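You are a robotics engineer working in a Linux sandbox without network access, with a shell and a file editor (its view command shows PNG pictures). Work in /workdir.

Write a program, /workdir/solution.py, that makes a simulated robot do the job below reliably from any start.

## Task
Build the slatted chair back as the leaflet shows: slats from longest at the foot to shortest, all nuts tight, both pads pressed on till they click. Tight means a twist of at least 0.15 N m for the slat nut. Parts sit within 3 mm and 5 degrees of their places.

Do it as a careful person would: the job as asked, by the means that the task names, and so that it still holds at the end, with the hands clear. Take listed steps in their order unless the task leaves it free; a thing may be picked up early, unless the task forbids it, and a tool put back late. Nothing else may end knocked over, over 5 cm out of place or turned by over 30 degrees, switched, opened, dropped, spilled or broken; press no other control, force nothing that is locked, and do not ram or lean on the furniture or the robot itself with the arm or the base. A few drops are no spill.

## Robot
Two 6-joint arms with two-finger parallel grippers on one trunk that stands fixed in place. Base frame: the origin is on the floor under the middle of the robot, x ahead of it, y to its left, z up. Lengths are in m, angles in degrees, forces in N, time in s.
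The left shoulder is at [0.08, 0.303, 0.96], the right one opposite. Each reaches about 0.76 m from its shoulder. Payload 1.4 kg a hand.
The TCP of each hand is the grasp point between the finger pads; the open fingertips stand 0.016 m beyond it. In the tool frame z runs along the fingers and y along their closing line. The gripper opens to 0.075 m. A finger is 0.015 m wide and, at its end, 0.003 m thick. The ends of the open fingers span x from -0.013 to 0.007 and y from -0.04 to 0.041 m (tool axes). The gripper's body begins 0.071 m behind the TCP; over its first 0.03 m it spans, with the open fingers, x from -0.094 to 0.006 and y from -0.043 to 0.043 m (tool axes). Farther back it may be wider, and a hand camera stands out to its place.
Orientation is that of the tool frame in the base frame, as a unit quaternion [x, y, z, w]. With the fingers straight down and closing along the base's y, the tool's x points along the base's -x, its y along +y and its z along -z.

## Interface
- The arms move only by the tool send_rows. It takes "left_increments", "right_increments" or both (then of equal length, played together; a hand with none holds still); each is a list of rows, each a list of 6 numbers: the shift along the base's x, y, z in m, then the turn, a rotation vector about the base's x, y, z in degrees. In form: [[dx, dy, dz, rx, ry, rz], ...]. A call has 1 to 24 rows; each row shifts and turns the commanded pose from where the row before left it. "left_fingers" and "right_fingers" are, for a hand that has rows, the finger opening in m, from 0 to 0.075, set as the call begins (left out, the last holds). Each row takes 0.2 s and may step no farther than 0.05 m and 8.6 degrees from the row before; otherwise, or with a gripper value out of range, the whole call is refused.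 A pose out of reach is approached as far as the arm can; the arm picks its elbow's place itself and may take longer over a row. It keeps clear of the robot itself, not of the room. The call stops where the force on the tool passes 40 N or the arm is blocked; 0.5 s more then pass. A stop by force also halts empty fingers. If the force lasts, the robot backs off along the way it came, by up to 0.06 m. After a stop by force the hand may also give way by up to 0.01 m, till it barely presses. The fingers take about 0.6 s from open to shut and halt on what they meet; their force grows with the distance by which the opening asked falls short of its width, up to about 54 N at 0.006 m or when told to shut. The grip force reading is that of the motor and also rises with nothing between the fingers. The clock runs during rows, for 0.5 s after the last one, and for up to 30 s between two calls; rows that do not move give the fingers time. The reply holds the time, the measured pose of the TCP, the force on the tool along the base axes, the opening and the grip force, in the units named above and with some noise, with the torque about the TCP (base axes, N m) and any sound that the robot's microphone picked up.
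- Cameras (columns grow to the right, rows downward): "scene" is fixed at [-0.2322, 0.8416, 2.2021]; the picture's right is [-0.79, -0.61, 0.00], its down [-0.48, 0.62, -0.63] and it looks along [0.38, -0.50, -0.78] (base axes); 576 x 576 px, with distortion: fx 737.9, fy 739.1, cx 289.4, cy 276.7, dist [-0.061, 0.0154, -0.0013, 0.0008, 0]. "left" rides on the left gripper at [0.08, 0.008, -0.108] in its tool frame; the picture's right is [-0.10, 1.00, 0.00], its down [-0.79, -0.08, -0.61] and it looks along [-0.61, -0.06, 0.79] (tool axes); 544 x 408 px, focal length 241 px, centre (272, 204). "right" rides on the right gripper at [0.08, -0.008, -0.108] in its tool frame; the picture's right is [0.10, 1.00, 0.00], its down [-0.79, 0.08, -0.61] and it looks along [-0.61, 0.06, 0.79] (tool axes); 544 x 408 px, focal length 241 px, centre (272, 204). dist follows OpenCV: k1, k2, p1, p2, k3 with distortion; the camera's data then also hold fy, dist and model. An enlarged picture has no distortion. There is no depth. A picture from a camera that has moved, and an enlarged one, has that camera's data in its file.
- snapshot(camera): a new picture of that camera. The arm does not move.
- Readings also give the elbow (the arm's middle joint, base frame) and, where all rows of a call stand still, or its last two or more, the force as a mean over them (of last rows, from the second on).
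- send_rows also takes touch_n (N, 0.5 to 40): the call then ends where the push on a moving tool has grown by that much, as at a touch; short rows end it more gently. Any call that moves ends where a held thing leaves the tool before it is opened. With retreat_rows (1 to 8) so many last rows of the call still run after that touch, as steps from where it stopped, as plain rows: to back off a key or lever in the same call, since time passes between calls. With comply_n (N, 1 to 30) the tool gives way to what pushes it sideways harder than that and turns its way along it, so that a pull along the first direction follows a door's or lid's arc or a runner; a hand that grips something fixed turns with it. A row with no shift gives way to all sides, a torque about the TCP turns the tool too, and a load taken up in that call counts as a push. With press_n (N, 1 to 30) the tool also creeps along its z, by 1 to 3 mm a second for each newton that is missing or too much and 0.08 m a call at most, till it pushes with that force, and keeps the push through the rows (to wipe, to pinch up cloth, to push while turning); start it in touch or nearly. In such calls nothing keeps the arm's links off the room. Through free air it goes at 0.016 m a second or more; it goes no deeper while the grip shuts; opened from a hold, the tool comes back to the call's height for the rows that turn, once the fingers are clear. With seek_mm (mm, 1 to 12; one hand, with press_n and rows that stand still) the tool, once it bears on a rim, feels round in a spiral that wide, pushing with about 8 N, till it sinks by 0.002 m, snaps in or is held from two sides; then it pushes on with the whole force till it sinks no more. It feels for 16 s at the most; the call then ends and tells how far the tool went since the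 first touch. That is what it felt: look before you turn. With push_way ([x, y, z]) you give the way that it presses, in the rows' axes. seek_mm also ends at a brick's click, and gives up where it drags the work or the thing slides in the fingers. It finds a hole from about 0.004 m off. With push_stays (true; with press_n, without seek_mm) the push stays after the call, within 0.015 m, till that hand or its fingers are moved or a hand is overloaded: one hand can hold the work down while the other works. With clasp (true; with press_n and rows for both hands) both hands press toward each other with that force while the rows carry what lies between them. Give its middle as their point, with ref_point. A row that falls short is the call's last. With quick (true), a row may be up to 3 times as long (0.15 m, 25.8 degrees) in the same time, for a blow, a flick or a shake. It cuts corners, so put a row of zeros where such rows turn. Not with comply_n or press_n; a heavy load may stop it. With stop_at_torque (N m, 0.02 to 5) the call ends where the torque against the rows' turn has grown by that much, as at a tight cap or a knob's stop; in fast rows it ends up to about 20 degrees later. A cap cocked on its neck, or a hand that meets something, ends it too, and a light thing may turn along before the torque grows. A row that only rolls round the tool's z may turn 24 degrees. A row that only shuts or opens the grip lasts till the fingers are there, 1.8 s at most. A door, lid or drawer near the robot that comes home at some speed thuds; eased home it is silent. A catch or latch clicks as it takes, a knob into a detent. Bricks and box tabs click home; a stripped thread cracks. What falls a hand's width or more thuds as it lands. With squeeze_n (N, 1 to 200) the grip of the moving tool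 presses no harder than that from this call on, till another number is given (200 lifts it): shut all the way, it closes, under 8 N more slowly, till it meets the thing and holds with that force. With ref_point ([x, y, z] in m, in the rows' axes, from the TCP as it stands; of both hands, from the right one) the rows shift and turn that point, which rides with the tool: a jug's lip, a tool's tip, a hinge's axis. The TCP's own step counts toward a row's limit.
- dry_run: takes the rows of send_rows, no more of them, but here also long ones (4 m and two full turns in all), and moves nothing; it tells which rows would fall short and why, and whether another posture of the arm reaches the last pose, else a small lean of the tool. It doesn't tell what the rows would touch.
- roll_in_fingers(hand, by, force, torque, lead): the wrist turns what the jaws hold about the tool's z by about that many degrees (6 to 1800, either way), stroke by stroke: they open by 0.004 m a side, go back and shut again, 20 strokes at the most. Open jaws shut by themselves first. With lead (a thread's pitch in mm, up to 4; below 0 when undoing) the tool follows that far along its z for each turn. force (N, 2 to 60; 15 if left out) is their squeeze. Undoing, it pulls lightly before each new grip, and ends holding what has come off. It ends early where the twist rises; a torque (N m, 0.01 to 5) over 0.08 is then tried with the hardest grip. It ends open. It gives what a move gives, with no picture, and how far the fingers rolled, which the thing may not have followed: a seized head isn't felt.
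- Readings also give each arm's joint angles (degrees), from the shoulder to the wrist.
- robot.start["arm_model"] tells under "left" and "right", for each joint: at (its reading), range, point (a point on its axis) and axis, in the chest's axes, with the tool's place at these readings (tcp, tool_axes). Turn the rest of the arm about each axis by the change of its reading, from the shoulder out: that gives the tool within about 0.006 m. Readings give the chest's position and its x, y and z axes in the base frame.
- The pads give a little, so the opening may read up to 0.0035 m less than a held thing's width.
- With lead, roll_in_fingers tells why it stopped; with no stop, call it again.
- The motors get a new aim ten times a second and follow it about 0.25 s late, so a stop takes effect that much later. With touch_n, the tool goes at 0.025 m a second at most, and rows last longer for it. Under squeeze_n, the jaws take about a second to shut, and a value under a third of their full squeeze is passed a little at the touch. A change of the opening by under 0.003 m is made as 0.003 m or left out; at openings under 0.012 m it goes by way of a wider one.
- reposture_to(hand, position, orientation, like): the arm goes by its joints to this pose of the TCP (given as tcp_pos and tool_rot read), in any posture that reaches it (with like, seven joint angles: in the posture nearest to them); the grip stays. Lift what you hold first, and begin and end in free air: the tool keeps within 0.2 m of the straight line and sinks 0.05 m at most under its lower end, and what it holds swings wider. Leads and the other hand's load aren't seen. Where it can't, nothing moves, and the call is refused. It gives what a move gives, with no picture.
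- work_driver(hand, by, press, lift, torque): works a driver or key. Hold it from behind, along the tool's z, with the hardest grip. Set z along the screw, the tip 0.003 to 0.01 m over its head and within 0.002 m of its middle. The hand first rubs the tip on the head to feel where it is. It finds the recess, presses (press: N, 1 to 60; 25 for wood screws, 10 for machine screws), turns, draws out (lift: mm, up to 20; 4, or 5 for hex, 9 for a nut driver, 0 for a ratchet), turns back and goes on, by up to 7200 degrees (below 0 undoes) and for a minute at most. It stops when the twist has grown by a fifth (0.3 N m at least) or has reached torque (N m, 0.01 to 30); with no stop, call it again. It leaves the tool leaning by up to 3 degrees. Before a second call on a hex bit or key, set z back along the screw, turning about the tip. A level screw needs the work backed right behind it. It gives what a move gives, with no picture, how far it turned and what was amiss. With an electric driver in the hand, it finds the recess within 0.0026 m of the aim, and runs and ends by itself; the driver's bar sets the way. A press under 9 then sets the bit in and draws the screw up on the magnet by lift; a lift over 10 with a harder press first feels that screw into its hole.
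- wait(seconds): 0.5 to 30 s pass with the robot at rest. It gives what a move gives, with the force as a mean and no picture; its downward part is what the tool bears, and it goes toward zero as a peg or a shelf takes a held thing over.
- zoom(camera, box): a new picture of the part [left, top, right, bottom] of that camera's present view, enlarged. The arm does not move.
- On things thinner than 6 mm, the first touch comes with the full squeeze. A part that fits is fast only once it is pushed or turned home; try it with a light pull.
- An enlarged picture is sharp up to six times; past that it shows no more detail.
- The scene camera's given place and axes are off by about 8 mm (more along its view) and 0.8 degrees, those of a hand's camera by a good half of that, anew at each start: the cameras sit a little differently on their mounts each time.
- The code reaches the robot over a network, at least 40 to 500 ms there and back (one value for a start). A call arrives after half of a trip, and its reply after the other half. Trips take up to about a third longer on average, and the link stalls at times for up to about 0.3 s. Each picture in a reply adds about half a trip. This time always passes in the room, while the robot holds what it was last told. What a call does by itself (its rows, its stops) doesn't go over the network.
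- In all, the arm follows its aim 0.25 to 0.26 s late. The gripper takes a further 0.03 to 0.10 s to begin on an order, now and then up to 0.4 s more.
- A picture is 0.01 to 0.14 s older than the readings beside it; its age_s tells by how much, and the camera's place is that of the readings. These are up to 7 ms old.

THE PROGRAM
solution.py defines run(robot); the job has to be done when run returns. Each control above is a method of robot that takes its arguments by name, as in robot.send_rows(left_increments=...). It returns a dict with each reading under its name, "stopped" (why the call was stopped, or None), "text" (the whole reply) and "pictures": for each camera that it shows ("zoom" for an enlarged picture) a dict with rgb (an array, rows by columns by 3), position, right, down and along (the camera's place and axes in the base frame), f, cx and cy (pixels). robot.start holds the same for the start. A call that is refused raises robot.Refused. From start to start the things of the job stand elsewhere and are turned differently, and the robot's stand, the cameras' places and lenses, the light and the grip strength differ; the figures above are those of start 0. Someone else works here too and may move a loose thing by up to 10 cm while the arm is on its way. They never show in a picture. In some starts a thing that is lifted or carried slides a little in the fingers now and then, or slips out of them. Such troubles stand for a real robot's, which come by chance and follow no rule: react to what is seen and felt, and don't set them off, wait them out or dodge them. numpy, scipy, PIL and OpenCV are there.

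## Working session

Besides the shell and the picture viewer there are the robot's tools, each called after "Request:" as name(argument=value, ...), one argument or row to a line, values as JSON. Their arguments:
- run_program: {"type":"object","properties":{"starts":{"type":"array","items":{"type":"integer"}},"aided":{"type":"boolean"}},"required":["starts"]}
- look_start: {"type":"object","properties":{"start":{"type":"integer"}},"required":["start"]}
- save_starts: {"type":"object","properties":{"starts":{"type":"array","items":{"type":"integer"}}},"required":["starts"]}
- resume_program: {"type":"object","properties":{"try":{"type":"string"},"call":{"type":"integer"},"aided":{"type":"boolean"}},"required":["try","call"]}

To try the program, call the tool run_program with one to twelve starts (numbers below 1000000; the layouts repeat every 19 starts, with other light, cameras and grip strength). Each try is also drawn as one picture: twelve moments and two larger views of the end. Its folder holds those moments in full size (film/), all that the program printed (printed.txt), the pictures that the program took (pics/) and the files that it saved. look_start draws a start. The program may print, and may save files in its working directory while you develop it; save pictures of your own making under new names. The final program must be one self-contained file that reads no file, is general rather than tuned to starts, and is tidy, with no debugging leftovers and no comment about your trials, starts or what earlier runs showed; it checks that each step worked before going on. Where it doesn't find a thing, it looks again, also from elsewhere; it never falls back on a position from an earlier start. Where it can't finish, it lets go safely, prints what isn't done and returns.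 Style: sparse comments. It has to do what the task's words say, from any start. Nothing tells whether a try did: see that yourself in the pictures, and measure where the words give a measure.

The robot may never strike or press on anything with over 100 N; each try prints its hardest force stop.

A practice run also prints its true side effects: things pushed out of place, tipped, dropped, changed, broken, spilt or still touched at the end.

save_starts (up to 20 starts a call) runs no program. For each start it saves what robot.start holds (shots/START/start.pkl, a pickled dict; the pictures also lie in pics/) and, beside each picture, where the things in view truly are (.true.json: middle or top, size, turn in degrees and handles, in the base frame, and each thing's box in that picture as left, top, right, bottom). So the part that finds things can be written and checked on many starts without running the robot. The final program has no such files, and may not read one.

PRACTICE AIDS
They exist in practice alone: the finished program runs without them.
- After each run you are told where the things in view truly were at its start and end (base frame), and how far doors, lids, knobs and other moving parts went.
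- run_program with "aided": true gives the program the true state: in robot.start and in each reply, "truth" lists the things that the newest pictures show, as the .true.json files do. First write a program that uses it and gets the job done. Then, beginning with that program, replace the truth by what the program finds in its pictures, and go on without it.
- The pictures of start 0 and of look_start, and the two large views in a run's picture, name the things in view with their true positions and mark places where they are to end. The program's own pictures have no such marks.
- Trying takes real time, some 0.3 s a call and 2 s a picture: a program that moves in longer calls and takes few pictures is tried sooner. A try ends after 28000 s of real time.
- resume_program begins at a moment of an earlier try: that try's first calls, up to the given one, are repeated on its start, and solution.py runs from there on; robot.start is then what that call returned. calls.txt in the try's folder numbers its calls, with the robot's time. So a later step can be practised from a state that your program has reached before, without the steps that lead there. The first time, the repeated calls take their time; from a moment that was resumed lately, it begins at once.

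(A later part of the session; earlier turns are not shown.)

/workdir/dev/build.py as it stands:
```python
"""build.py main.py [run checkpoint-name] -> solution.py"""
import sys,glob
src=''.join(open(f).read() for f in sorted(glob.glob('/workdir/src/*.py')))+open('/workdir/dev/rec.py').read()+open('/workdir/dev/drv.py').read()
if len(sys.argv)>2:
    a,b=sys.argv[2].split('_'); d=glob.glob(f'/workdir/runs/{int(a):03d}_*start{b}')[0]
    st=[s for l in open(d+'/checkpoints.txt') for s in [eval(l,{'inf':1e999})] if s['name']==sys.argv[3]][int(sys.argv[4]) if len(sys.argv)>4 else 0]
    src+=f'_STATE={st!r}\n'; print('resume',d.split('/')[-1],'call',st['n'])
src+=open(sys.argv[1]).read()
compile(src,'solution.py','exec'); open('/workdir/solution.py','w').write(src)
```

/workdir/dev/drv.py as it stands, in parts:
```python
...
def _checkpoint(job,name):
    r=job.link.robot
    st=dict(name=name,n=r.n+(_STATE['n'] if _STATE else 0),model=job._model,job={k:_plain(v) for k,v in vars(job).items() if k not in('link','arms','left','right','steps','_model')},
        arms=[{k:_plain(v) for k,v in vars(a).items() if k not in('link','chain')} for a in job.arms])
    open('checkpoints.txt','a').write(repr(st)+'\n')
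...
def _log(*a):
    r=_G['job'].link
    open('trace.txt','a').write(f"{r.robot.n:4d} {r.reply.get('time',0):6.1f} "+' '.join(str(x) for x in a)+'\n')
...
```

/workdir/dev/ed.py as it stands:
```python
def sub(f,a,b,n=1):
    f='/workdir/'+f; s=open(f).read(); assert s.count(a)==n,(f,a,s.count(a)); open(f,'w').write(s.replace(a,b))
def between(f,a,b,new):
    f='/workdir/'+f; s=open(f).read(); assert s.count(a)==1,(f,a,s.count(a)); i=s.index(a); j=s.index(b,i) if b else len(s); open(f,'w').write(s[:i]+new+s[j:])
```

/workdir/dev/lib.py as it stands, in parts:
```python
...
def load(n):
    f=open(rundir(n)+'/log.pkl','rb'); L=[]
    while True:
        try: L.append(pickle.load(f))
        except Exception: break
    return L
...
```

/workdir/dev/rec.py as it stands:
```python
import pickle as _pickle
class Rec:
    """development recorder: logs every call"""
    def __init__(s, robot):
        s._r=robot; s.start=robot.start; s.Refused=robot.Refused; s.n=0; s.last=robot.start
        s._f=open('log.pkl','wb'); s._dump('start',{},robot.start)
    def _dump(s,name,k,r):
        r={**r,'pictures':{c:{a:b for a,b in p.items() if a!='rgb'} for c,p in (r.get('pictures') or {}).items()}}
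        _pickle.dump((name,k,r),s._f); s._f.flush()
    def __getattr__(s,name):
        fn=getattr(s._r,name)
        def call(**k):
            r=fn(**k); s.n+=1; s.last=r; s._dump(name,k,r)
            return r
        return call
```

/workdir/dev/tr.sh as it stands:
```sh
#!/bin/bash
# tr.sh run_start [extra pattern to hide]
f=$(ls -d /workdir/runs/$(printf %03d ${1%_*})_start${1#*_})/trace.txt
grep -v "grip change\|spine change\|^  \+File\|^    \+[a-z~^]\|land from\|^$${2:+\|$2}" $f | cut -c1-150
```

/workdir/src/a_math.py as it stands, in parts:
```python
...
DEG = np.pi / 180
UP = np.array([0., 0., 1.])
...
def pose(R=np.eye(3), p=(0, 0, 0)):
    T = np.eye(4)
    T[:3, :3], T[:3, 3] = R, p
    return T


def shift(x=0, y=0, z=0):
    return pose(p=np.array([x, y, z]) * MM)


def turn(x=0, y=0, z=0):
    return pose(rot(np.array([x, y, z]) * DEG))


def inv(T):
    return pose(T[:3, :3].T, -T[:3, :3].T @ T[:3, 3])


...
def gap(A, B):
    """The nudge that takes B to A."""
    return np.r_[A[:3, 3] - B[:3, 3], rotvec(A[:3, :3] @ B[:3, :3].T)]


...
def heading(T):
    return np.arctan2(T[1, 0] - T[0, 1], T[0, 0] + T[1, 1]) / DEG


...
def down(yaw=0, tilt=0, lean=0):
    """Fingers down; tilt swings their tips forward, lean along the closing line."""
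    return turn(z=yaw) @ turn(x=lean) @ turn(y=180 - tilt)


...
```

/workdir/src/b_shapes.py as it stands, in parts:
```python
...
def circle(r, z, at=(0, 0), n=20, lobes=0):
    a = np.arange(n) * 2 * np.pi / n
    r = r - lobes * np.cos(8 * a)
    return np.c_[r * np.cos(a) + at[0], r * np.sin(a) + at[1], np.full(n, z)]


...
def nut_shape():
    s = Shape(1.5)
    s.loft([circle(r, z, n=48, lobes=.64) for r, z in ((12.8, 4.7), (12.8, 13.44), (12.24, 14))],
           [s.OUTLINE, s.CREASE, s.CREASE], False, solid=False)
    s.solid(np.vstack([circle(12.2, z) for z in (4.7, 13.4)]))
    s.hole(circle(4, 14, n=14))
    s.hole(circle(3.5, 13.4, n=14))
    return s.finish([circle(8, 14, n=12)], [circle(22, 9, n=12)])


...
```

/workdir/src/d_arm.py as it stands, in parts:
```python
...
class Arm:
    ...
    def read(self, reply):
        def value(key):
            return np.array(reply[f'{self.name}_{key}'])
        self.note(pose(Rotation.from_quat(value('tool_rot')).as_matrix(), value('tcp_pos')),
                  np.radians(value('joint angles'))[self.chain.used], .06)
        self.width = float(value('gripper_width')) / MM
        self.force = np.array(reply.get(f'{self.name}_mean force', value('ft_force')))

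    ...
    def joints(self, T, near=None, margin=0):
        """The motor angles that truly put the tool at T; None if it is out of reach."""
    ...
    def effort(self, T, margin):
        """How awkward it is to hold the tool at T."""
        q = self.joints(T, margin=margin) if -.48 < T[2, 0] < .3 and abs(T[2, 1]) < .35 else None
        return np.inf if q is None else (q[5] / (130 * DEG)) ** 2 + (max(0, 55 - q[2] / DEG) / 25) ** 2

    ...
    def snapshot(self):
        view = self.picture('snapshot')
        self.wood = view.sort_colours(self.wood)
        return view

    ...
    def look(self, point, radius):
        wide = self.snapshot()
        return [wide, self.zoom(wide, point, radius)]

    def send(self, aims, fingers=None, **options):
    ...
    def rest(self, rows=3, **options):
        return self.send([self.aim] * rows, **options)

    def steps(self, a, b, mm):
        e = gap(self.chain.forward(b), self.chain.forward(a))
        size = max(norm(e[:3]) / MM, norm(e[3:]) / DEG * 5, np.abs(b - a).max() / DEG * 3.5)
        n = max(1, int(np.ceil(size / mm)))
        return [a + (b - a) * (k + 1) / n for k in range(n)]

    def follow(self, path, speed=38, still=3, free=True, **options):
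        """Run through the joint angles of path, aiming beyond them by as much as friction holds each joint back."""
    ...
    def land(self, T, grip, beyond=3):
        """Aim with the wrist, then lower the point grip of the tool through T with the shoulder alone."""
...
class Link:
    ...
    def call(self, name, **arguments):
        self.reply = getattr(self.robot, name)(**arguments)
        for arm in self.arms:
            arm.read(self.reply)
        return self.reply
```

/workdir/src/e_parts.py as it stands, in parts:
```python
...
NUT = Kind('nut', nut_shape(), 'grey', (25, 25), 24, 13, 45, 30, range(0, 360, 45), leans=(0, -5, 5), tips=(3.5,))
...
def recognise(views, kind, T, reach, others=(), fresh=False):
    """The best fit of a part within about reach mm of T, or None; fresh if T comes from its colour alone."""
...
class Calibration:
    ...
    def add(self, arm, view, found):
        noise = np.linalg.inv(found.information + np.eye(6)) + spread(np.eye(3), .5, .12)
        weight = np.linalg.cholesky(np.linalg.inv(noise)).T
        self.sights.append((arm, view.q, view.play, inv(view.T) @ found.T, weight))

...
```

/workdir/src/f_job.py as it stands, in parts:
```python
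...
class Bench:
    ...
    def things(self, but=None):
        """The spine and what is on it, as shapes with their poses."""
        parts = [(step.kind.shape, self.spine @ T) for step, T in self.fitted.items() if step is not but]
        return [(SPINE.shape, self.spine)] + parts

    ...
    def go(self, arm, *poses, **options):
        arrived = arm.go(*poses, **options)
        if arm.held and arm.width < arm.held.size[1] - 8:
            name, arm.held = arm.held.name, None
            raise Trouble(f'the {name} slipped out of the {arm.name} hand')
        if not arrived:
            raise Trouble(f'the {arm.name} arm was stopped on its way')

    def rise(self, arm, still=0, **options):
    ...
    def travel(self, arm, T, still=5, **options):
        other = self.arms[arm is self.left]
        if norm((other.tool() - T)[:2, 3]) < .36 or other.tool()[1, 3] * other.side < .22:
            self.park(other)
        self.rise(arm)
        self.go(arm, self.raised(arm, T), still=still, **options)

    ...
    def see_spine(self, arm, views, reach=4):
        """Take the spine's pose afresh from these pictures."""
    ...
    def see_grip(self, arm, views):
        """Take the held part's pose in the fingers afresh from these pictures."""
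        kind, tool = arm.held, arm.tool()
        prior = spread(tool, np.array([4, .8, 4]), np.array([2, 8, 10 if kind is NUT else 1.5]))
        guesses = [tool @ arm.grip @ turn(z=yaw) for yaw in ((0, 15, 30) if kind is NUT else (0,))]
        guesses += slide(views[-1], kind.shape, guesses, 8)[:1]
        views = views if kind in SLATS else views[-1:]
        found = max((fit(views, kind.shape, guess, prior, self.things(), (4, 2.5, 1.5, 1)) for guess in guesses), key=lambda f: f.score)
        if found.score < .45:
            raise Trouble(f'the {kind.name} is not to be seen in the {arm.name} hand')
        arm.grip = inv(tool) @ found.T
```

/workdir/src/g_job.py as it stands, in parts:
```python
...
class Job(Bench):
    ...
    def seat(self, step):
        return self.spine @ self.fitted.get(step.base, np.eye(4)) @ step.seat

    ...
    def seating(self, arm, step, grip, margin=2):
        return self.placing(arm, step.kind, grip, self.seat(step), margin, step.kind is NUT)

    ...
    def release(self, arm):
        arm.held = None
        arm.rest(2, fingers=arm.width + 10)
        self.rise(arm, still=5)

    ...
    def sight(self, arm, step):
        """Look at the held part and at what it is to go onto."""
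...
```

```bash
cd /workdir; python3 dev/rp.py 20_12 30,44,50,53,54,68 1 3; grep "grip change\|spine change" runs/020_start12/trace.txt | awk '$1>33' | cut -c1-120 | head -14; python3 - <<'E'
exec(open('dev/lib.py').read())
L=load('20_12')
for i in (47,48,51,52): print(i,[l for l in L[i][2]['text'].split('\n') if not l.startswith(('left','chest','right_joint','right_elb'))])
E
```

```text
log ends
  36  636.2 grip change [ 2.05  0.22  0.8   0.13  1.86 -0.06] score 0.83
  40  642.9 grip change [  0.41  -0.12  -0.54  -1.26   0.37 -44.32] score 0.81
  40  642.9 spine change [ 2.93 -2.18 -1.8   0.27 -0.19 -0.27] score 0.73 n 289
  44  648.0 grip change [ 0.1  -0.01 -0.33  0.53 -0.3  -0.14] score 0.83
  44  648.0 spine change [-0.46  0.93  1.25 -0.07 -0.15  0.16] score 0.82 n 337
  50  654.6 grip change [ -0.04   0.02   0.08  -1.34   0.67 -44.29] score 0.82
  50  654.6 spine change [-0.27  0.29  0.15  0.08  0.01  0.15] score 0.81 n 293
  54  660.0 grip change [-0.4   0.1   0.78 -0.7   1.31 -3.25] score 0.80
  54  660.0 spine change [-2.05 -2.67  1.98 -0.16 -0.09  0.12] score 0.74 n 338
  68  674.7 grip change [ 0.17  0.03 -0.03 -0.32  0.66 -1.  ] score 0.80
  68  674.7 spine change [ 0.15  2.06 -0.68  0.08 -0.14  0.25] score 0.82 n 182
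  72  679.0 grip change [ 0.14  0.05  0.08 -0.22  0.99 -0.09] score 0.81
  72  679.0 spine change [-1.45 -1.47  0.6  -0.    0.05  0.08] score 0.77 n 228
  86  693.6 grip change [ 0.04 -0.    0.13 -0.06  0.22  0.09] score 0.81
47 ['time: 652.6', 'right_tcp_pos: [0.3377, 0.0271, 0.8078]', 'right_tool_rot: [0.03, 0.999, 0.023, 0.029]', 'right_ft_force: [0.1, -0.5, 0.7]', 'right_mean force: [-0.68, 0.0, 1.06]', 'right_torque: [-0.02, 0.03, -0.01]', 'right_gripper_width: 0.025', 'right_gripper_force: 26.2', "right joints allow a turn about the tool's z of: [70.0, -170.0]"]
48 ['time: 654.6', 'right_tcp_pos: [0.3386, 0.029, 0.8043]', 'right_tool_rot: [0.028, 0.999, 0.026, 0.037]', 'right_ft_force: [1.3, 1.3, -0.5]', 'right_mean force: [1.7, 1.59, -0.45]', 'right_torque: [0.01, 0.04, -0.02]', 'right_gripper_width: 0.025', 'right_gripper_force: 26.9', "right joints allow a turn about the tool's z of: [70.0, -170.0]"]
51 ['time: 657.8', 'right_tcp_pos: [0.3374, 0.023, 0.8029]', 'right_tool_rot: [0.4, 0.916, 0.015, 0.031]', 'right_ft_force: [1.8, 2.6, -7.1]', 'right_mean force: [2.4, 3.49, -7.17]', 'right_torque: [0.14, -0.08, 0.02]', 'right_gripper_width: 0.025', 'right_gripper_force: 26.2', "right joints allow a turn about the tool's z of: [20.0, -220.0]"]
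52 ['time: 660.0', 'right_tcp_pos: [0.3375, 0.0231, 0.8029]', 'right_tool_rot: [0.403, 0.915, 0.015, 0.03]', 'right_ft_force: [0.2, 1.4, -8.3]', 'right_mean force: [-0.46, 0.89, -9.04]', 'right_torque: [0.07, -0.03, 0.04]', 'right_gripper_width: 0.025', 'right_gripper_force: 25.9', "right joints allow a turn about the tool's z of: [20.0, -220.0]"]
```

View /workdir/tmp/a.png

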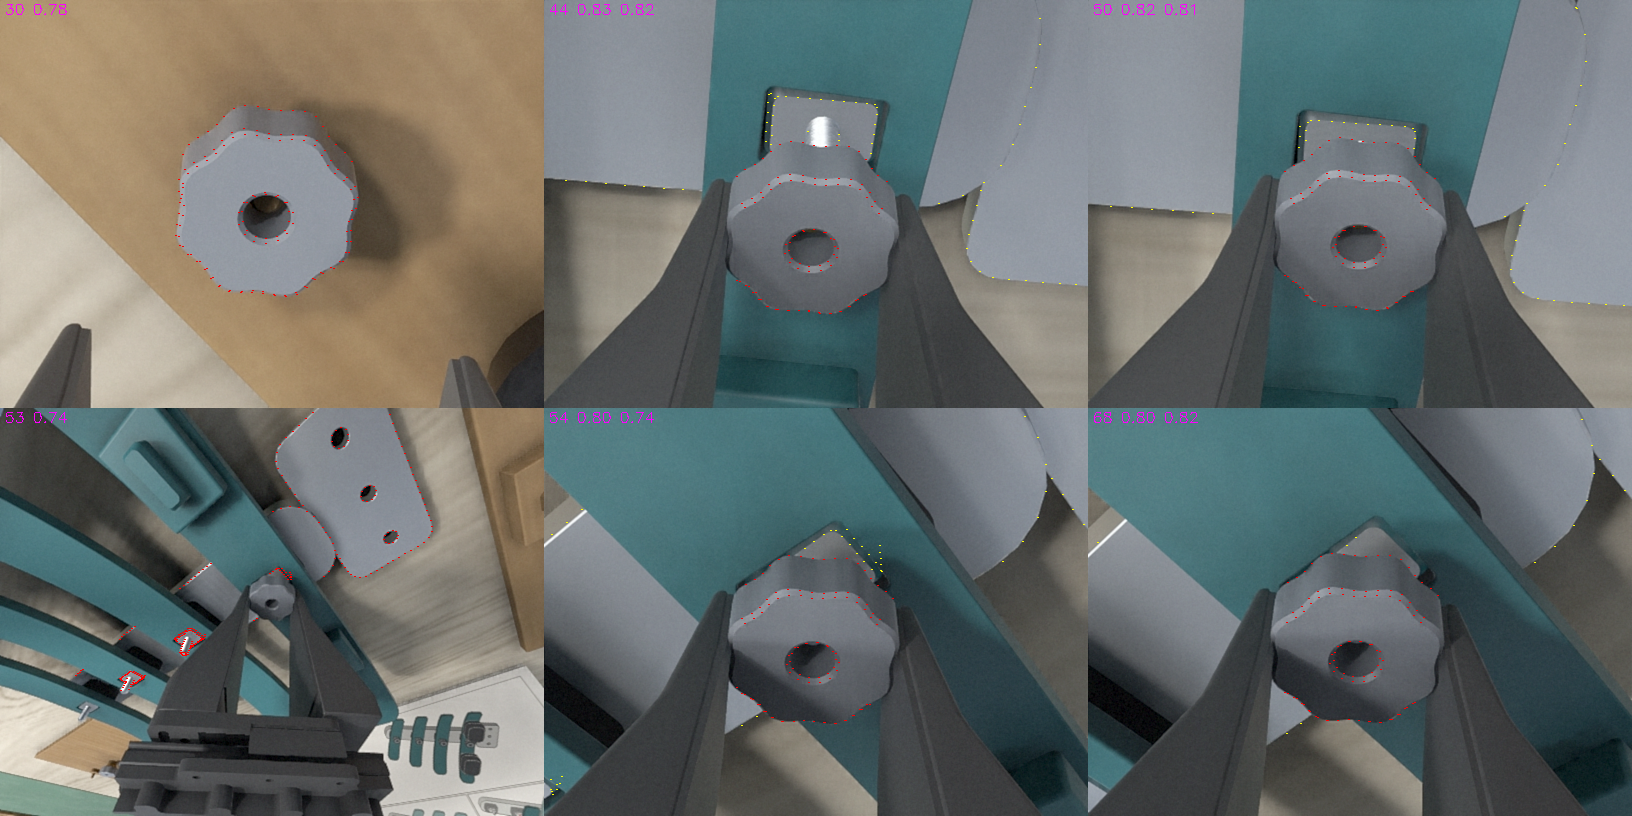

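```bash
cd /workdir; python3 - <<'E'
exec(open('dev/ed.py').read())
sub('src/f_job.py',"for yaw in ((0, 15, 30) if kind is NUT else (0,))]","for yaw in ((0, -15, 15) if kind is NUT else (0,))]")
sub('src/f_job.py',"        arm.grip = inv(tool) @ found.T","""        spin = round(heading(inv(found.T) @ tool @ arm.grip) / kind.period) * kind.period
        arm.grip = inv(tool) @ found.T @ turn(z=spin)""")
E
cat > dev/e13.py <<'E'
def _extra(r): return [l for l in r['text'].split('\n') if not l.startswith(('left','chest','right_joint','right_elb','right_ft','time'))]
@_guard
def run(job):
    step=job.steps[8]; arm=next(a for a in job.arms if a.held)
    spin=inv(job.seat(step))@job.seating(arm,step,arm.grip,0)[1]
    place=lambda h: shift(z=step.travel+h)@job.seat(step)@spin
    tool=lambda h: place(h)@inv(arm.grip)
    job.travel(arm,tool(0)); job.sight(arm,step)
    for d in (3.5,2,-2,1.2,-1.2,0):
        job.go(arm,tool(11)); job.go(arm,tool(4),speed=4,still=4); job.sight(arm,step)
        arm.land(shift(0,d)@place(0),arm.grip); job.go(arm,shift(0,d)@tool(-7 if d else -14),speed=3,free=False); job.sight(arm,step)
    _checkpoint(job,'landed')
    for by,k in ((360,{}),(720,{}),(1800,dict(torque=.25))):
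        r=job.link.call('roll_in_fingers',hand=arm.name,by=by,lead=1.0,force=15,**k); _log('RESULT',_extra(r))
        views=arm.look(job.seat(step)[:3,3]+UP*.008,32); arm.held=None; job.see_spine(arm,views)
        f=recognise(views,NUT,shift(z=3)@job.seat(step),4,job.things()); _log('RESULT nut',f and gap(f.T,job.seat(step))/_UN,'tool',gap(arm.tool(),tool(-step.travel))/_UN)
E
python3 dev/build.py dev/e13.py 20_12 "insert nut 1"
```

```text
resume 020_start12 call 415
```

Request:
resume_program(
  try="020_start12",
  call=415,
  aided=true,
)

```text
start 12: the program ran to its end; ended at 758 s after 84 calls; force stops 0; side effects: none; picture: runs/021_start12/film.png
truly, at the start (base frame, m): backrest spine middle [0.395, -0.072, 0.764], turned -90.0 degrees; rubber buffer middle [0.312, -0.371, 0.746], turned 12.0 degrees; extra long slat middle [0.395, 0.163, 0.778], turned -90.0 degrees; rubber buffer middle [0.346, -0.312, 0.746], turned 100.0 degrees; long slat middle [0.395, 0.373, 0.774], turned -90.0 degrees; rubber buffer middle [0.352, -0.433, 0.752], turned 17.0 degrees; medium slat middle [0.395, 0.303, 0.772], turned -90.0 degrees; rubber buffer middle [0.395, -0.503, 0.755], turned -90.0 degrees; short slat middle [0.395, 0.233, 0.769], turned -90.0 degrees; slat nut middle [0.458, -0.311, 0.762], turned -90.0 degrees; slat nut middle [0.458, -0.375, 0.762], turned -90.0 degrees; slat nut middle [0.458, -0.439, 0.762], turned -90.0 degrees; slat nut middle [0.458, -0.503, 0.762], turned -90.0 degrees; lumbar pad middle [0.532, -0.347, 0.763], turned 0.0 degrees; lumbar pad middle [0.532, -0.467, 0.763], turned 0.0 degrees; slat board middle [0.395, 0.268, 0.753], turned -90.0 degrees
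truly, at the end (base frame, m): backrest spine middle [0.336, -0.072, 0.764], turned -91.0 degrees; rubber buffer middle [0.335, -0.144, 0.762], turned 89.0 degrees; extra long slat middle [0.338, 0.017, 0.785], turned -93.0 degrees; rubber buffer middle [0.337, 0.016, 0.762], turned 90.0 degrees; long slat middle [0.337, -0.063, 0.781], turned -90.0 degrees; rubber buffer middle [0.334, -0.223, 0.762], turned 89.0 degrees; medium slat middle [0.336, -0.143, 0.779], turned -91.0 degrees; rubber buffer middle [0.336, -0.063, 0.762], turned -90.0 degrees; short slat middle [0.334, -0.223, 0.776], turned -91.0 degrees; slat nut middle [0.328, -0.027, 0.763], turned -90.0 degrees; lumbar pad middle [0.532, -0.347, 0.763], turned 0.0 degrees; lumbar pad middle [0.532, -0.467, 0.763], turned 0.0 degrees; slat board middle [0.395, 0.268, 0.753], turned -90.0 degrees; backrest leaflet middle [0.686, -0.071, 0.873], turned -90.0 degrees; buffer board middle [0.47, -0.407, 0.751], turned -90.0 degrees
```

```bash
cd /workdir; dev/tr.sh 21_12 "RESULT \[\|recognise"; grep "RESULT \[" runs/021_start12/trace.txt
```

```text
   4  642.8 sight: part at [-6.72  2.72 20.18  1.96 -0.6 ]
   8  646.8 sight: part at [ 1.46 -1.66  4.01 -1.13  0.41]
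  12  652.3 landed    [-0.1  -0.1  -0.54  1.47  0.9   0.37] pulses 3 [-0.58 -0.21  0.64]
  13  654.3 pushed: miss [ 0.98  0.08  5.04  1.02  0.41 -0.39] force [-2.12 -2.38  2.88]
  15  654.3 sight: part at [ 0.79  3.   -1.95  1.79 -1.85]
  19  658.4 sight: part at [ 1.96 -2.84  3.44  0.39 -0.21]
  25  666.0 landed    [-0.72 -0.48 -1.61  1.29  1.26 -0.12] pulses 5 [-0.82 -0.85  0.18]
  26  668.2 pushed: miss [-0.33 -0.88  4.73  0.68  0.79 -0.33] force [-2.68 -2.59  2.2 ]
  28  668.2 sight: part at [-1.66  1.63 -2.28  1.96 -0.94]
  32  672.4 sight: part at [ 0.34 -1.81  3.08  0.8   0.54]
  37  678.8 landed    [-1.08 -0.33 -0.27 -0.7   0.7  -0.71] pulses 4 [-0.09  0.29  0.7 ]
  38  681.0 pushed: miss [-0.15  0.26  4.36 -0.17  0.22 -0.57] force [1.48 2.48 2.45]
  40  681.0 sight: part at [-1.29 -2.1  -2.14  0.76 -0.01]
  44  685.2 sight: part at [ 0.37 -1.65  6.22  0.73 -0.19]
  49  692.0 landed    [-0.08  0.13  0.36  0.58  0.73 -0.07] pulses 4 [-0.3   0.18  0.75]
  50  694.0 pushed: miss [ 2.22  0.04  1.65  0.25  0.11 -0.19] force [-0.17 -0.03  1.12]
  52  694.0 sight: part at [ 1.62  0.99 -5.12  0.93 -0.62]
  56  698.2 sight: part at [ 1.85 -0.69  5.11 -0.63  0.25]
  60  703.8 landed    [-0.23 -0.48 -1.05 -0.29  0.95  0.52] pulses 3 [-0.99 -1.56  0.6 ]
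  61  705.8 pushed: miss [-0.54 -0.32  5.41  0.24  0.37 -0.05] force [1.69 2.02 2.38]
  63  705.8 sight: part at [-1.84 -2.23 -1.92  0.63 -0.76]
  67  710.0 sight: part at [ 0.32 -2.71  6.23 -0.73 -0.43]
  72  716.8 landed    [-0.62 -0.59 -2.33  0.2   0.72  0.15] pulses 4 [-0.95 -1.14  0.86]
  73  719.0 pushed: miss [-0.07 -0.71 10.81  0.14  0.66  0.19] force [0.3  0.2  8.28]
  75  719.0 sight: part at [-1.79 -0.72 -2.27  1.9   0.2 ]
  78  749.7 recognise nut none at [313.86  13.76 783.45] yaw -92.0 slope 1.0 best 0.46
  78  749.7 RESULT nut None tool [ 2.26 -5.53 19.91 -0.75 -1.05  7.47]
  81  754.5 recognise nut none at [314.02  13.32 783.  ] yaw -91.5 slope 0.6 best 0.51
  81  754.5 RESULT nut None tool [ 2.48 -4.48 20.56 -1.26 -0.83  6.85]
  84  757.2 recognise nut 0.51 n 218 [317.99   5.16 777.27] yaw -71.8 slope 19.6 moved [  3.99  -8.22  -5.62 -18.92  -5.42  19.45]
  84  757.2 RESULT nut [  3.99  -8.22  -2.62 -18.92  -5.42  19.45] tool [ 2.62 -4.4  20.7  -1.3  -0.82  6.78]
  76  749.7 RESULT ['right_tcp_pos: [0.3369, 0.0249, 0.8142]', 'right_tool_rot: [-0.416, 0.908, 0.007, 0.039]', 'right_mean force: [-2.11, -2.43, 0.13]', 'right_torque: [0.04, 0.0, 0.04]', 'right_gripper_width: 0.0395', 'right_gripper_force: 0.0', 'fingers rolled: 360.0', 'strokes: 4']
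  79  754.5 RESULT ['right_tcp_pos: [0.3369, 0.0253, 0.8142]', 'right_tool_rot: [-0.413, 0.91, 0.007, 0.039]', 'right_mean force: [-2.22, -2.35, 0.03]', 'right_torque: [0.02, -0.03, 0.01]', 'right_gripper_width: 0.0', 'right_gripper_force: 42.4', 'fingers rolled: 0.0', 'strokes: 0', 'stopped: the jaws are shut, and hold nothing']
  82  757.2 RESULT ['right_tcp_pos: [0.337, 0.0254, 0.8142]', 'right_tool_rot: [-0.413, 0.91, 0.007, 0.039]', 'right_mean force: [-1.66, -2.37, 0.19]', 'right_torque: [-0.03, 0.0, 0.02]', 'right_gripper_width: 0.0', 'right_gripper_force: 42.3', 'fingers rolled: 0.0', 'strokes: 0', 'stopped: the jaws are shut, and hold nothing']
```

```bash
cd /workdir; python3 - <<'E'
import json,glob,pickle,sys
seen=set()
for f in sorted(glob.glob('shots/*/pics/*.true.json'))[:9]:
    for t in (lambda d:d if isinstance(d,list) else next(v for v in d.values() if isinstance(v,list)))(json.load(open(f))):
        k=(t['name'],str(t.get('size')))
        if k not in seen and any(w in t['name'] for w in('nut','pad')): seen.add(k); print(t)
exec(open('dev/lib.py').read())
L=load('21_12')
for i in (13,26,38,50,61,73): print(i,[ (t['name'],t.get('middle')) for t in L[i+2][2].get('truth',[]) if 'nut' in t['name']])
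E
```

```text
{'name': 'slat nut', 'centre': [0.494, -0.346, 0.762], 'size': [0.026, 0.026, 0.014], 'yaw': -90.0, 'tilt': 0, 'foot_top_z': [0.755, 0.769]}
{'name': 'lumbar pad', 'centre': [0.568, -0.382, 0.763], 'size': [0.052, 0.074, 0.029], 'yaw': 0.0, 'tilt': 0, 'foot_top_z': [0.749, 0.778]}
13 [('slat nut', None)]
26 [('slat nut', None)]
38 [('slat nut', None)]
50 [('slat nut', None)]
61 [('slat nut', None)]
73 [('slat nut', None)]
```

```bash
cd /workdir; python3 dev/rp.py 21_12 8,15,28,52,63,75 1 3
```

```text
log ends
```

View /workdir/tmp/a.png

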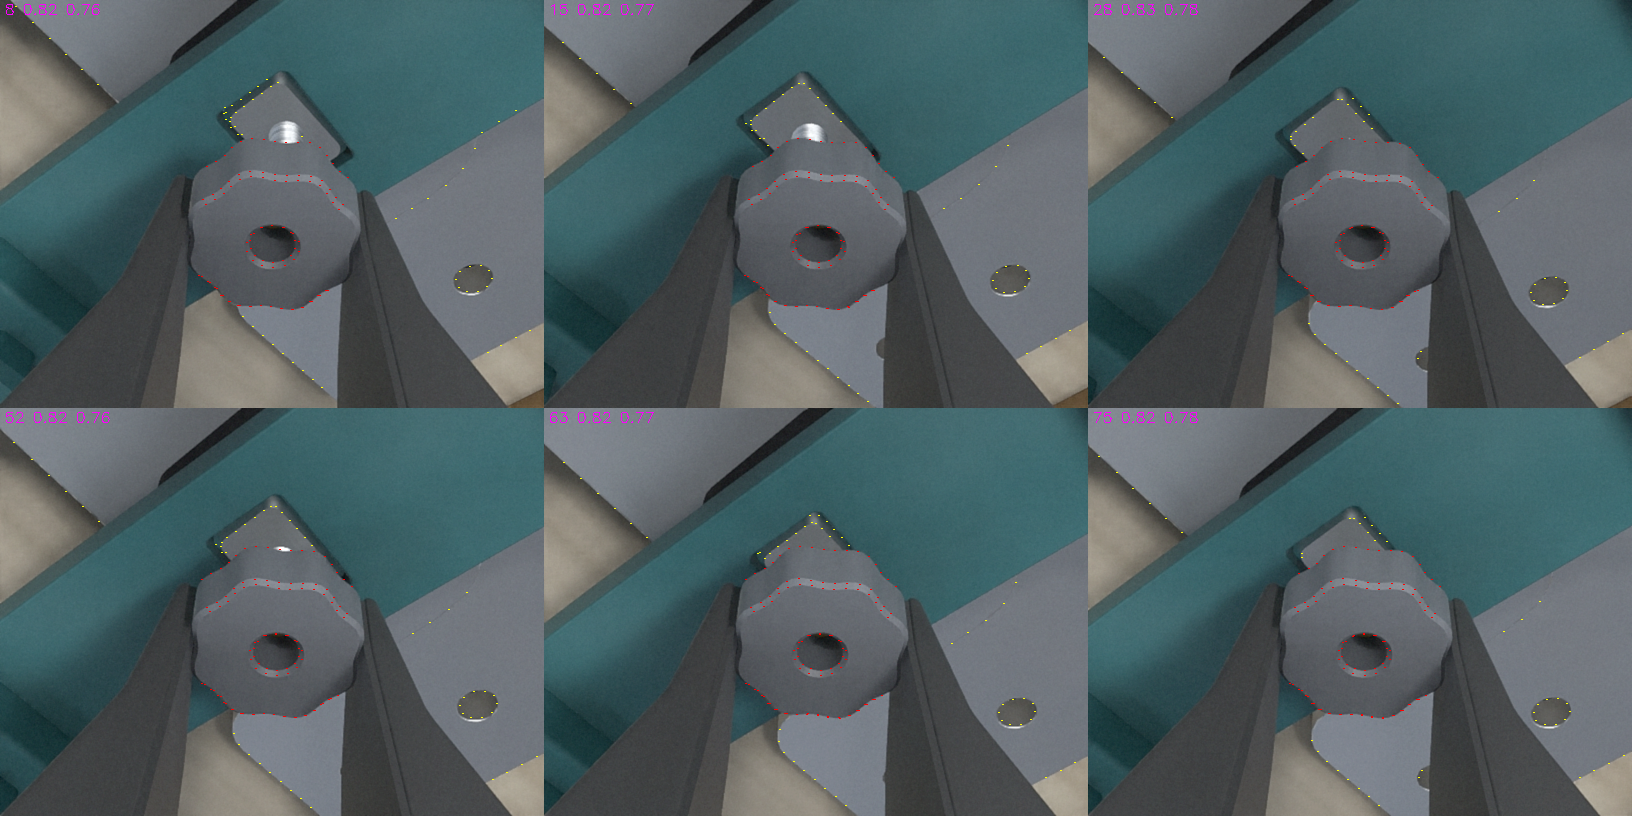

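```bash
cd /workdir; python3 - <<'E'
exec(open('dev/ed.py').read())
sub('src/b_shapes.py',"lobes=.64) for r, z in ((12.8, 4.7), (12.8, 13.44), (12.24, 14))]","lobes=.63) for r, z in ((12.58, 4.85), (12.58, 13.45), (12.03, 14))]")
sub('src/b_shapes.py',"circle(12.2, z) for z in (4.7, 13.4)","circle(12, z) for z in (4.85, 13.4)")
sub('src/b_shapes.py',"circle(4, 14, n=14)","circle(3.93, 14, n=14)")
sub('src/b_shapes.py',"circle(3.5, 13.4, n=14)","circle(3.44, 13.4, n=14)")
sub('dev/e13.py',"(3.5,2,-2,1.2,-1.2,0)","(3.5,0)")
E
python3 dev/build.py dev/e13.py 20_12 "insert nut 1"
```

```text
resume 020_start12 call 415
```

Request:
resume_program(
  try="020_start12",
  call=415,
  aided=true,
)

```text
start 12: the program ran to its end; ended at 860 s after 35 calls; force stops 0; side effects: none; picture: runs/022_start12/film.png
truly, at the start (base frame, m): backrest spine middle [0.395, -0.072, 0.764], turned -90.0 degrees; rubber buffer middle [0.312, -0.371, 0.746], turned 12.0 degrees; extra long slat middle [0.395, 0.163, 0.778], turned -90.0 degrees; rubber buffer middle [0.346, -0.312, 0.746], turned 100.0 degrees; long slat middle [0.395, 0.373, 0.774], turned -90.0 degrees; rubber buffer middle [0.352, -0.433, 0.752], turned 17.0 degrees; medium slat middle [0.395, 0.303, 0.772], turned -90.0 degrees; rubber buffer middle [0.395, -0.503, 0.755], turned -90.0 degrees; short slat middle [0.395, 0.233, 0.769], turned -90.0 degrees; slat nut middle [0.458, -0.311, 0.762], turned -90.0 degrees; slat nut middle [0.458, -0.375, 0.762], turned -90.0 degrees; slat nut middle [0.458, -0.439, 0.762], turned -90.0 degrees; slat nut middle [0.458, -0.503, 0.762], turned -90.0 degrees; lumbar pad middle [0.532, -0.347, 0.763], turned 0.0 degrees; lumbar pad middle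 [0.532, -0.467, 0.763], turned 0.0 degrees; slat board middle [0.395, 0.268, 0.753], turned -90.0 degrees
truly, at the end (base frame, m): backrest spine middle [0.337, -0.071, 0.764], turned -91.0 degrees; rubber buffer middle [0.335, -0.143, 0.762], turned 89.0 degrees; extra long slat middle [0.338, 0.017, 0.785], turned -89.0 degrees; rubber buffer middle [0.338, 0.017, 0.762], turned 90.0 degrees; long slat middle [0.337, -0.062, 0.781], turned -90.0 degrees; rubber buffer middle [0.334, -0.222, 0.762], turned 89.0 degrees; medium slat middle [0.336, -0.143, 0.779], turned -91.0 degrees; rubber buffer middle [0.336, -0.063, 0.762], turned -90.0 degrees; short slat middle [0.334, -0.222, 0.776], turned -91.0 degrees; slat nut middle [0.338, 0.018, 0.786], turned 92.0 degrees; lumbar pad middle [0.532, -0.347, 0.763], turned 0.0 degrees; lumbar pad middle [0.532, -0.467, 0.763], turned 0.0 degrees; slat board middle [0.395, 0.268, 0.753], turned -90.0 degrees; backrest leaflet middle [0.686, -0.071, 0.873], turned -90.0 degrees
```

```bash
cd /workdir; dev/tr.sh 22_12 "RESULT \[\|recognise"; grep "RESULT \[" runs/022_start12/trace.txt; python3 - <<'E'
exec(open('dev/lib.py').read())
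L=load('22_12')
for i,(n,k,r) in enumerate(L):
    if n=='zoom': print(i,[ (t.get('centre'),t.get('foot_top_z'),t.get('yaw')) for t in r.get('truth',[]) if 'nut' in t['name']])
E
```

```text
   4  642.8 sight: part at [-6.94  1.98 22.47 -2.03  1.  ]
   8  646.8 sight: part at [ 1.77 -1.08  5.07  0.63 -0.35]
  13  653.4 landed    [-0.12  0.07 -0.4   1.07  0.84 -0.6 ] pulses 4 [-1.62 -1.51  1.93]
  14  655.4 pushed: miss [-0.19  0.53  6.33  0.79  0.45 -0.33] force [-2.28 -1.89  4.52]
  16  655.4 sight: part at [-0.71  2.94  0.04 -2.06  1.52]
  20  659.6 sight: part at [ 0.86 -1.74  0.6   0.93 -0.11]
  23  663.8 landed    [-0.1  -0.8  -2.39 -0.14  0.8  -0.32] pulses 2 [-1.13 -1.08  1.45]
  24  666.1 pushed: miss [ 0.96 -0.26  5.24  0.24  0.46 -0.34] force [0.8  1.24 5.99]
  26  666.1 sight: part at [-0.02 -0.27 -6.91  1.58  1.42]
  29  704.8 recognise nut 0.78 n 290 [313.67  13.44 787.41] yaw -73.2 slope 0.5 moved [ 0.1  -0.06  3.99 -0.34 -0.61 17.94]
  29  704.8 RESULT nut [ 0.1  -0.06  6.99 -0.34 -0.61 17.94] tool [-2.07 -2.01  5.44 -1.79  1.14 -3.44]
  32  777.0 recognise nut 0.76 n 296 [312.48  15.08 785.39] yaw -81.3 slope 1.7 moved [ 0.47 -0.2   1.33 -0.21 -2.18  9.71]
  32  777.0 RESULT nut [ 0.47 -0.2   4.33 -0.21 -2.18  9.71] tool [  -2.71   -2.06   13.28    0.9     3.92 -104.59]
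  35  859.5 recognise nut 0.74 n 290 [315.05  14.57 783.75] yaw -44.9 slope 1.7 moved [ 0.28  0.23  0.84  0.8  -1.87 46.86]
  35  859.5 RESULT nut [ 0.28  0.23  3.84  0.8  -1.87 46.86] tool [-0.43  1.76 11.62 -2.69  0.24 25.6 ]
  27  704.8 RESULT ['right_tcp_pos: [0.3341, 0.0284, 0.7975]', 'right_tool_rot: [-0.328, 0.944, 0.017, 0.032]', 'right_mean force: [-1.32, -1.47, -0.88]', 'right_torque: [0.02, -0.01, 0.02]', 'right_gripper_width: 0.0595', 'right_gripper_force: 0.1', 'fingers rolled: 360.0', 'strokes: 4']
  30  777.0 RESULT ['right_tcp_pos: [0.3359, 0.0286, 0.8079]', 'right_tool_rot: [0.52, 0.853, 0.036, 0.014]', 'right_mean force: [1.13, 0.66, 0.61]', 'right_torque: [0.0, 0.03, 0.05]', 'right_gripper_width: 0.0749', 'right_gripper_force: 0.1', 'fingers rolled: 630.0', 'strokes: 5']
  33  859.5 RESULT ['right_tcp_pos: [0.3344, 0.0335, 0.8037]', 'right_tool_rot: [-0.553, 0.832, 0.007, 0.034]', 'right_mean force: [-2.31, -2.68, 0.11]', 'right_torque: [0.0, 0.0, 0.0]', 'right_gripper_width: 0.0749', 'right_gripper_force: 0.0', 'fingers rolled: 396.0', 'strokes: 5']
4 [([0.458, -0.311, 0.762], [0.755, 0.769], -90.0), ([0.458, -0.375, 0.762], [0.755, 0.769], -90.0), ([0.458, -0.439, 0.762], [0.755, 0.769], -90.0), ([0.331, 0.018, 0.819], [0.811, 0.826], -1.0)]
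8 [([0.458, -0.311, 0.762], [0.755, 0.769], -90.0), ([0.458, -0.375, 0.762], [0.755, 0.769], -90.0), ([0.458, -0.439, 0.762], [0.755, 0.769], -90.0), ([0.339, 0.016, 0.801], [0.794, 0.808], -1.0)]
16 [([0.458, -0.311, 0.762], [0.755, 0.769], -90.0), ([0.458, -0.375, 0.762], [0.755, 0.769], -90.0), ([0.458, -0.439, 0.762], [0.755, 0.769], -90.0), ([0.337, 0.019, 0.796], [0.789, 0.804], -1.0)]
20 [([0.458, -0.311, 0.762], [0.755, 0.769], -90.0), ([0.458, -0.375, 0.762], [0.755, 0.769], -90.0), ([0.458, -0.439, 0.762], [0.755, 0.769], -90.0), ([0.338, 0.015, 0.797], [0.79, 0.804], -1.0)]
26 [([0.458, -0.311, 0.762], [0.755, 0.769], -90.0), ([0.458, -0.375, 0.762], [0.755, 0.769], -90.0), ([0.458, -0.439, 0.762], [0.755, 0.769], -90.0), ([0.338, 0.017, 0.789], [0.782, 0.796], -1.0)]
29 [([0.458, -0.311, 0.762], [0.755, 0.769], -90.0), ([0.458, -0.375, 0.762], [0.755, 0.769], -90.0), ([0.458, -0.439, 0.762], [0.755, 0.769], -90.0), ([0.338, 0.017, 0.788], [0.781, 0.795], 18.0)]
32 [([0.458, -0.311, 0.762], [0.755, 0.769], -90.0), ([0.458, -0.375, 0.762], [0.755, 0.769], -90.0), ([0.458, -0.439, 0.762], [0.755, 0.769], -90.0), ([0.338, 0.017, 0.787], [0.78, 0.794], 143.0)]
35 [([0.458, -0.311, 0.762], [0.755, 0.769], -90.0), ([0.458, -0.375, 0.762], [0.755, 0.769], -90.0), ([0.458, -0.439, 0.762], [0.755, 0.769], -90.0), ([0.338, 0.018, 0.786], [0.779, 0.793], 92.0)]
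```

```bash
cd /workdir; cat > dev/e14.py <<'E'
def _extra(r): return [l for l in r['text'].split('\n') if not l.startswith(('left','chest','right_','time','right joints'))]
def _nut(r): return [(t['centre'],t['yaw']) for t in r.get('truth',[]) if ('nut' in t['name'] and t['centre'][1]>-.27) or 'spine' in t['name']]
@_guard
def run(job):
    step=job.steps[8]; arm=next(a for a in job.arms if a.held)
    job.go(arm,arm.tool(),free=False); job.release(arm); arm=job.left
    height=7.5
    def tool(yaw,dz=0): return pose(p=job.seat(step)[:3,3])@shift(z=height+4+dz)@down(yaw)@shift(z=-16)
    yaws=[y for y in range(-180,181,15) if arm.effort(tool(y),2)<np.inf]; _log('RESULT yaws',yaws)
    hi=yaws[-1]; lo=max(yaws[0],hi-180); ys=np.arange(hi,lo-1,-15)
    job.travel(arm,tool(hi),fingers=41); job.see_spine(arm,[arm.snapshot()])
    job.go(arm,tool(hi,18)); job.go(arm,tool(hi),speed=8)
    for k in range(18):
        if k==12: _checkpoint(job,'near')
        arm.rest(1,fingers=0,squeeze_n=200); w=arm.width
        path=[arm.joints(tool(y,-2 if k<2 else 0)) for y in ys[1:]]
        ok=True
        for part in ([path] if k<12 else np.array_split(path,4)):
            ok=arm.follow(part,speed=38 if k<12 else 16,still=1,free=False,stop_at_torque=.15); r=job.link.reply
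            _log('RESULT fwd',k,'w',w,'miss',gap(arm.tool(),arm.tool(part[-1]))/_UN,'F',arm.force,'T',r['left_torque'],_extra(r),_nut(r))
            if not ok: break
        if not ok: break
        height-=(hi-lo)/360
        arm.rest(1,fingers=41)
        arm.follow([arm.joints(tool(y)) for y in ys[-2::-1]],still=1,free=False)
        _log('RESULT   back miss',gap(arm.tool(),tool(hi))/_UN)
        if k%4==3: job.see_spine(arm,[arm.snapshot()])
    _checkpoint(job,'stopped')
    for k in range(12):
        arm.send([arm.aim+np.eye(6)[5]*-2*DEG*(k>1)]*3); r=job.link.reply
        _log('RESULT more',k,'yaw %.1f'%heading(arm.tool()@turn(y=180)),'F',arm.force,'T',r['left_torque'],_extra(r),_nut(r))
        if abs(r['left_torque'][2])>.45: break
    arm.rest(1,fingers=41); job.rise(arm); arm.snapshot(); _log('RESULT',_nut(job.link.robot.last))
E
python3 dev/build.py dev/e14.py 22_12 "landed"
```

```text
resume 022_start12 call 441
```

Request:
resume_program(
  try="022_start12",
  call=441,
  aided=true,
)

```text
start 12: the program ran to its end; ended at 723 s after 33 calls; force stops 0; side effects: none; picture: runs/023_start12/film.png
truly, at the start (base frame, m): backrest spine middle [0.395, -0.072, 0.764], turned -90.0 degrees; rubber buffer middle [0.312, -0.371, 0.746], turned 12.0 degrees; extra long slat middle [0.395, 0.163, 0.778], turned -90.0 degrees; rubber buffer middle [0.346, -0.312, 0.746], turned 100.0 degrees; long slat middle [0.395, 0.373, 0.774], turned -90.0 degrees; rubber buffer middle [0.352, -0.433, 0.752], turned 17.0 degrees; medium slat middle [0.395, 0.303, 0.772], turned -90.0 degrees; rubber buffer middle [0.395, -0.503, 0.755], turned -90.0 degrees; short slat middle [0.395, 0.233, 0.769], turned -90.0 degrees; slat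 nut middle [0.458, -0.311, 0.762], turned -90.0 degrees; slat nut middle [0.458, -0.375, 0.762], turned -90.0 degrees; slat nut middle [0.458, -0.439, 0.762], turned -90.0 degrees; slat nut middle [0.458, -0.503, 0.762], turned -90.0 degrees; lumbar pad middle [0.532, -0.347, 0.763], turned 0.0 degrees; lumbar pad middle [0.532, -0.467, 0.763], turned 0.0 degrees; slat board middle [0.395, 0.268, 0.753], turned -90.0 degrees
truly, at the end (base frame, m): backrest spine middle [0.336, -0.072, 0.764], turned -91.0 degrees; rubber buffer middle [0.335, -0.144, 0.762], turned 89.0 degrees; extra long slat middle [0.338, 0.017, 0.785], turned -93.0 degrees; rubber buffer middle [0.337, 0.016, 0.762], turned 90.0 degrees; long slat middle [0.337, -0.063, 0.781], turned -90.0 degrees; rubber buffer middle [0.334, -0.223, 0.762], turned 89.0 degrees; medium slat middle [0.336, -0.143, 0.779], turned -91.0 degrees; short slat middle [0.334, -0.223, 0.776], turned -91.0 degrees; slat nut middle [0.458, -0.311, 0.762], turned -90.0 degrees; slat nut middle [0.458, -0.375, 0.762], turned -90.0 degrees; slat nut middle [0.458, -0.439, 0.762], turned -90.0 degrees; slat nut middle [0.338, 0.017, 0.789], turned 149.0 degrees; lumbar pad middle [0.532, -0.347, 0.763], turned 0.0 degrees; lumbar pad middle [0.532, -0.467, 0.763], turned 0.0 degrees; slat board middle [0.395, 0.268, 0.753], turned -90.0 degrees; buffer board middle [0.47, -0.407, 0.751], turned -90.0 degrees
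```

```bash
cd /workdir; grep -v "^  \+File\|^    \+[a-z~^]" runs/023_start12/trace.txt | cut -c1-250 | sed 's/RESULT//'
```

```text
   1  668.0 pushed: miss [ 0.53  0.52  0.02  0.01 -0.02 -0.01] force [-0.45  0.15  2.78]
   3  671.5  yaws [-165, -150, -135, -120, -105, -90, -75, -60, -45, -30, -15, 0, 15, 30, 45, 60]
   7  683.0 spine change [ 2.49  1.21 -2.7   0.67 -0.11  0.37] score 0.71 n 242
  12  694.8  fwd 0 w 23.7 miss [-1.98 -2.18  4.97 -0.84  0.19  0.44] F [ 0.8 -2.7  3.3] T [0.1, 0.03, 0.04] [] [([0.337, -0.072, 0.764], -91.0), ([0.338, 0.017, 0.789], 175.0)]
  15  702.7    back miss [-3.35 -2.06 -3.39  0.02  0.32 -1.21]
  17  705.1  fwd 1 w 23.4 miss [ -1.84  -2.35  -2.13   0.24  -0.09 171.59] F [0.  1.  2.6] T [-0.27, -0.2, -0.01] ['stopped in row 4 (left hand): the torque grew by the amount asked; the commanded pose is now the measured one'] [([0.336, -0.072
  18  706.3  more 0 yaw 53.7 F [0.51 0.57 2.93] T [-0.34, -0.23, -0.05] [] [([0.336, -0.072, 0.764], -91.0), ([0.338, 0.017, 0.789], 168.0)]
  19  707.5  more 1 yaw 53.8 F [ 0.36 -0.13  2.46] T [-0.06, -0.1, -0.03] [] [([0.336, -0.072, 0.764], -91.0), ([0.338, 0.017, 0.789], 168.0)]
  20  708.8  more 2 yaw 53.6 F [ 1.82 -0.82  2.34] T [0.01, -0.01, 0.05] [] [([0.336, -0.072, 0.764], -91.0), ([0.338, 0.017, 0.789], 167.0)]
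  21  710.0  more 3 yaw 51.7 F [ 1.11 -0.63  0.47] T [0.02, 0.06, 0.03] [] [([0.336, -0.072, 0.764], -91.0), ([0.338, 0.017, 0.789], 165.0)]
  22  711.3  more 4 yaw 49.8 F [ 1.99 -2.02  1.41] T [0.12, 0.09, 0.0] [] [([0.336, -0.072, 0.764], -91.0), ([0.338, 0.017, 0.789], 163.0)]
  23  712.5  more 5 yaw 48.0 F [ 1.21 -2.5   0.5 ] T [0.23, 0.14, 0.03] [] [([0.336, -0.072, 0.764], -91.0), ([0.338, 0.017, 0.789], 161.0)]
  24  713.8  more 6 yaw 45.8 F [ 1.77 -3.18 -0.37] T [0.16, 0.11, 0.07] [] [([0.336, -0.072, 0.764], -91.0), ([0.338, 0.017, 0.789], 159.0)]
  25  715.0  more 7 yaw 44.3 F [ 2.21 -3.38  0.02] T [0.2, 0.16, 0.02] [] [([0.336, -0.072, 0.764], -91.0), ([0.338, 0.017, 0.789], 158.0)]
  26  716.2  more 8 yaw 42.4 F [ 1.93 -3.52  0.13] T [0.19, 0.15, 0.04] [] [([0.336, -0.072, 0.764], -91.0), ([0.338, 0.017, 0.789], 156.0)]
  27  717.4  more 9 yaw 40.5 F [ 2.68 -3.68  0.25] T [0.38, 0.29, 0.0] [] [([0.336, -0.072, 0.764], -91.0), ([0.338, 0.017, 0.789], 154.0)]
  28  718.6  more 10 yaw 38.8 F [ 2.49 -3.42  0.02] T [0.4, 0.39, 0.04] [] [([0.336, -0.072, 0.765], -91.0), ([0.338, 0.017, 0.789], 152.0)]
  29  719.8  more 11 yaw 36.4 F [ 2.56 -4.44 -0.13] T [0.38, 0.38, 0.06] [] [([0.336, -0.072, 0.765], -91.0), ([0.338, 0.017, 0.789], 150.0)]
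  33  723.3  [([0.336, -0.072, 0.764], -91.0), ([0.338, 0.017, 0.789], 149.0)]
```

```bash
cd /workdir; cat > dev/e14.py <<'E'
def _extra(r): return [l[:60] for l in r['text'].split('\n') if not l.startswith(('left','chest','right_','time','right joints'))]
def _nut(r): return [(t['centre'][2],t['yaw']) for t in r.get('truth',[]) if ('nut' in t['name'] and t['centre'][1]>-.27) or 'spine' in t['name']]
@_guard
def run(job):
    step=job.steps[8]; arm=next(a for a in job.arms if a.held)
    job.go(arm,arm.tool(),free=False); job.release(arm); arm=job.left
    height=7.5
    def tool(yaw,dz=0): return pose(p=job.seat(step)[:3,3])@shift(z=height+4+dz)@down(yaw)@shift(z=-16)
    ys=np.arange(45,-136,-15); hi=ys[0]
    job.travel(arm,tool(hi),fingers=41); job.see_spine(arm,[arm.snapshot()])
    job.go(arm,tool(hi,18)); job.go(arm,tool(hi),speed=8); over=0
    for k in range(18):
        if k==11: _checkpoint(job,'near')
        arm.rest(1,fingers=0,squeeze_n=200); w=arm.width
        path=[arm.joints(tool(y)) for y in ys[1:]]
        for part in ([path] if k<11 else np.array_split(path,12)):
            ok=arm.follow(part,speed=38 if k<11 else 16,still=1,free=False,stop_at_torque=.5); r=job.link.reply
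            _log('fwd',k,'w',w,'miss',(gap(arm.tool(),arm.tool(part[-1]))/_UN)[[0,1,2,5]],'lag5 %.1f'%((arm.aim-arm.q)[5]/DEG),'F',arm.force,'T',r['left_torque'][2],_extra(r),_nut(r))
            if not ok or r['left_torque'][2]>.2: over=1; break
        if over: break
        height-=.5
        arm.rest(1,fingers=41)
        arm.follow([arm.joints(tool(y)) for y in ys[-2::-1]],still=1,free=False)
        _log('  back miss',gap(arm.tool(),tool(hi))/_UN)
        if k%4==3: job.see_spine(arm,[arm.snapshot()])
    _checkpoint(job,'stopped'); y0=heading(arm.tool()@turn(y=180))
    for k in range(1,14):
        arm.follow([arm.joints(tool(y0-2.5*k))],still=2,free=False); r=job.link.reply
        _log('more',k,'yaw %.1f'%heading(arm.tool()@turn(y=180)),'lag5 %.1f'%((arm.aim-arm.q)[5]/DEG),'F',arm.force,'T',r['left_torque'][2],_extra(r),_nut(r))
        if abs(r['left_torque'][2])>1.2: break
    arm.rest(1,fingers=41); job.rise(arm); arm.snapshot(); _log('RESULT',_nut(job.link.robot.last))
E
python3 dev/build.py dev/e14.py 22_12 "landed"
```

```text
resume 022_start12 call 441
```

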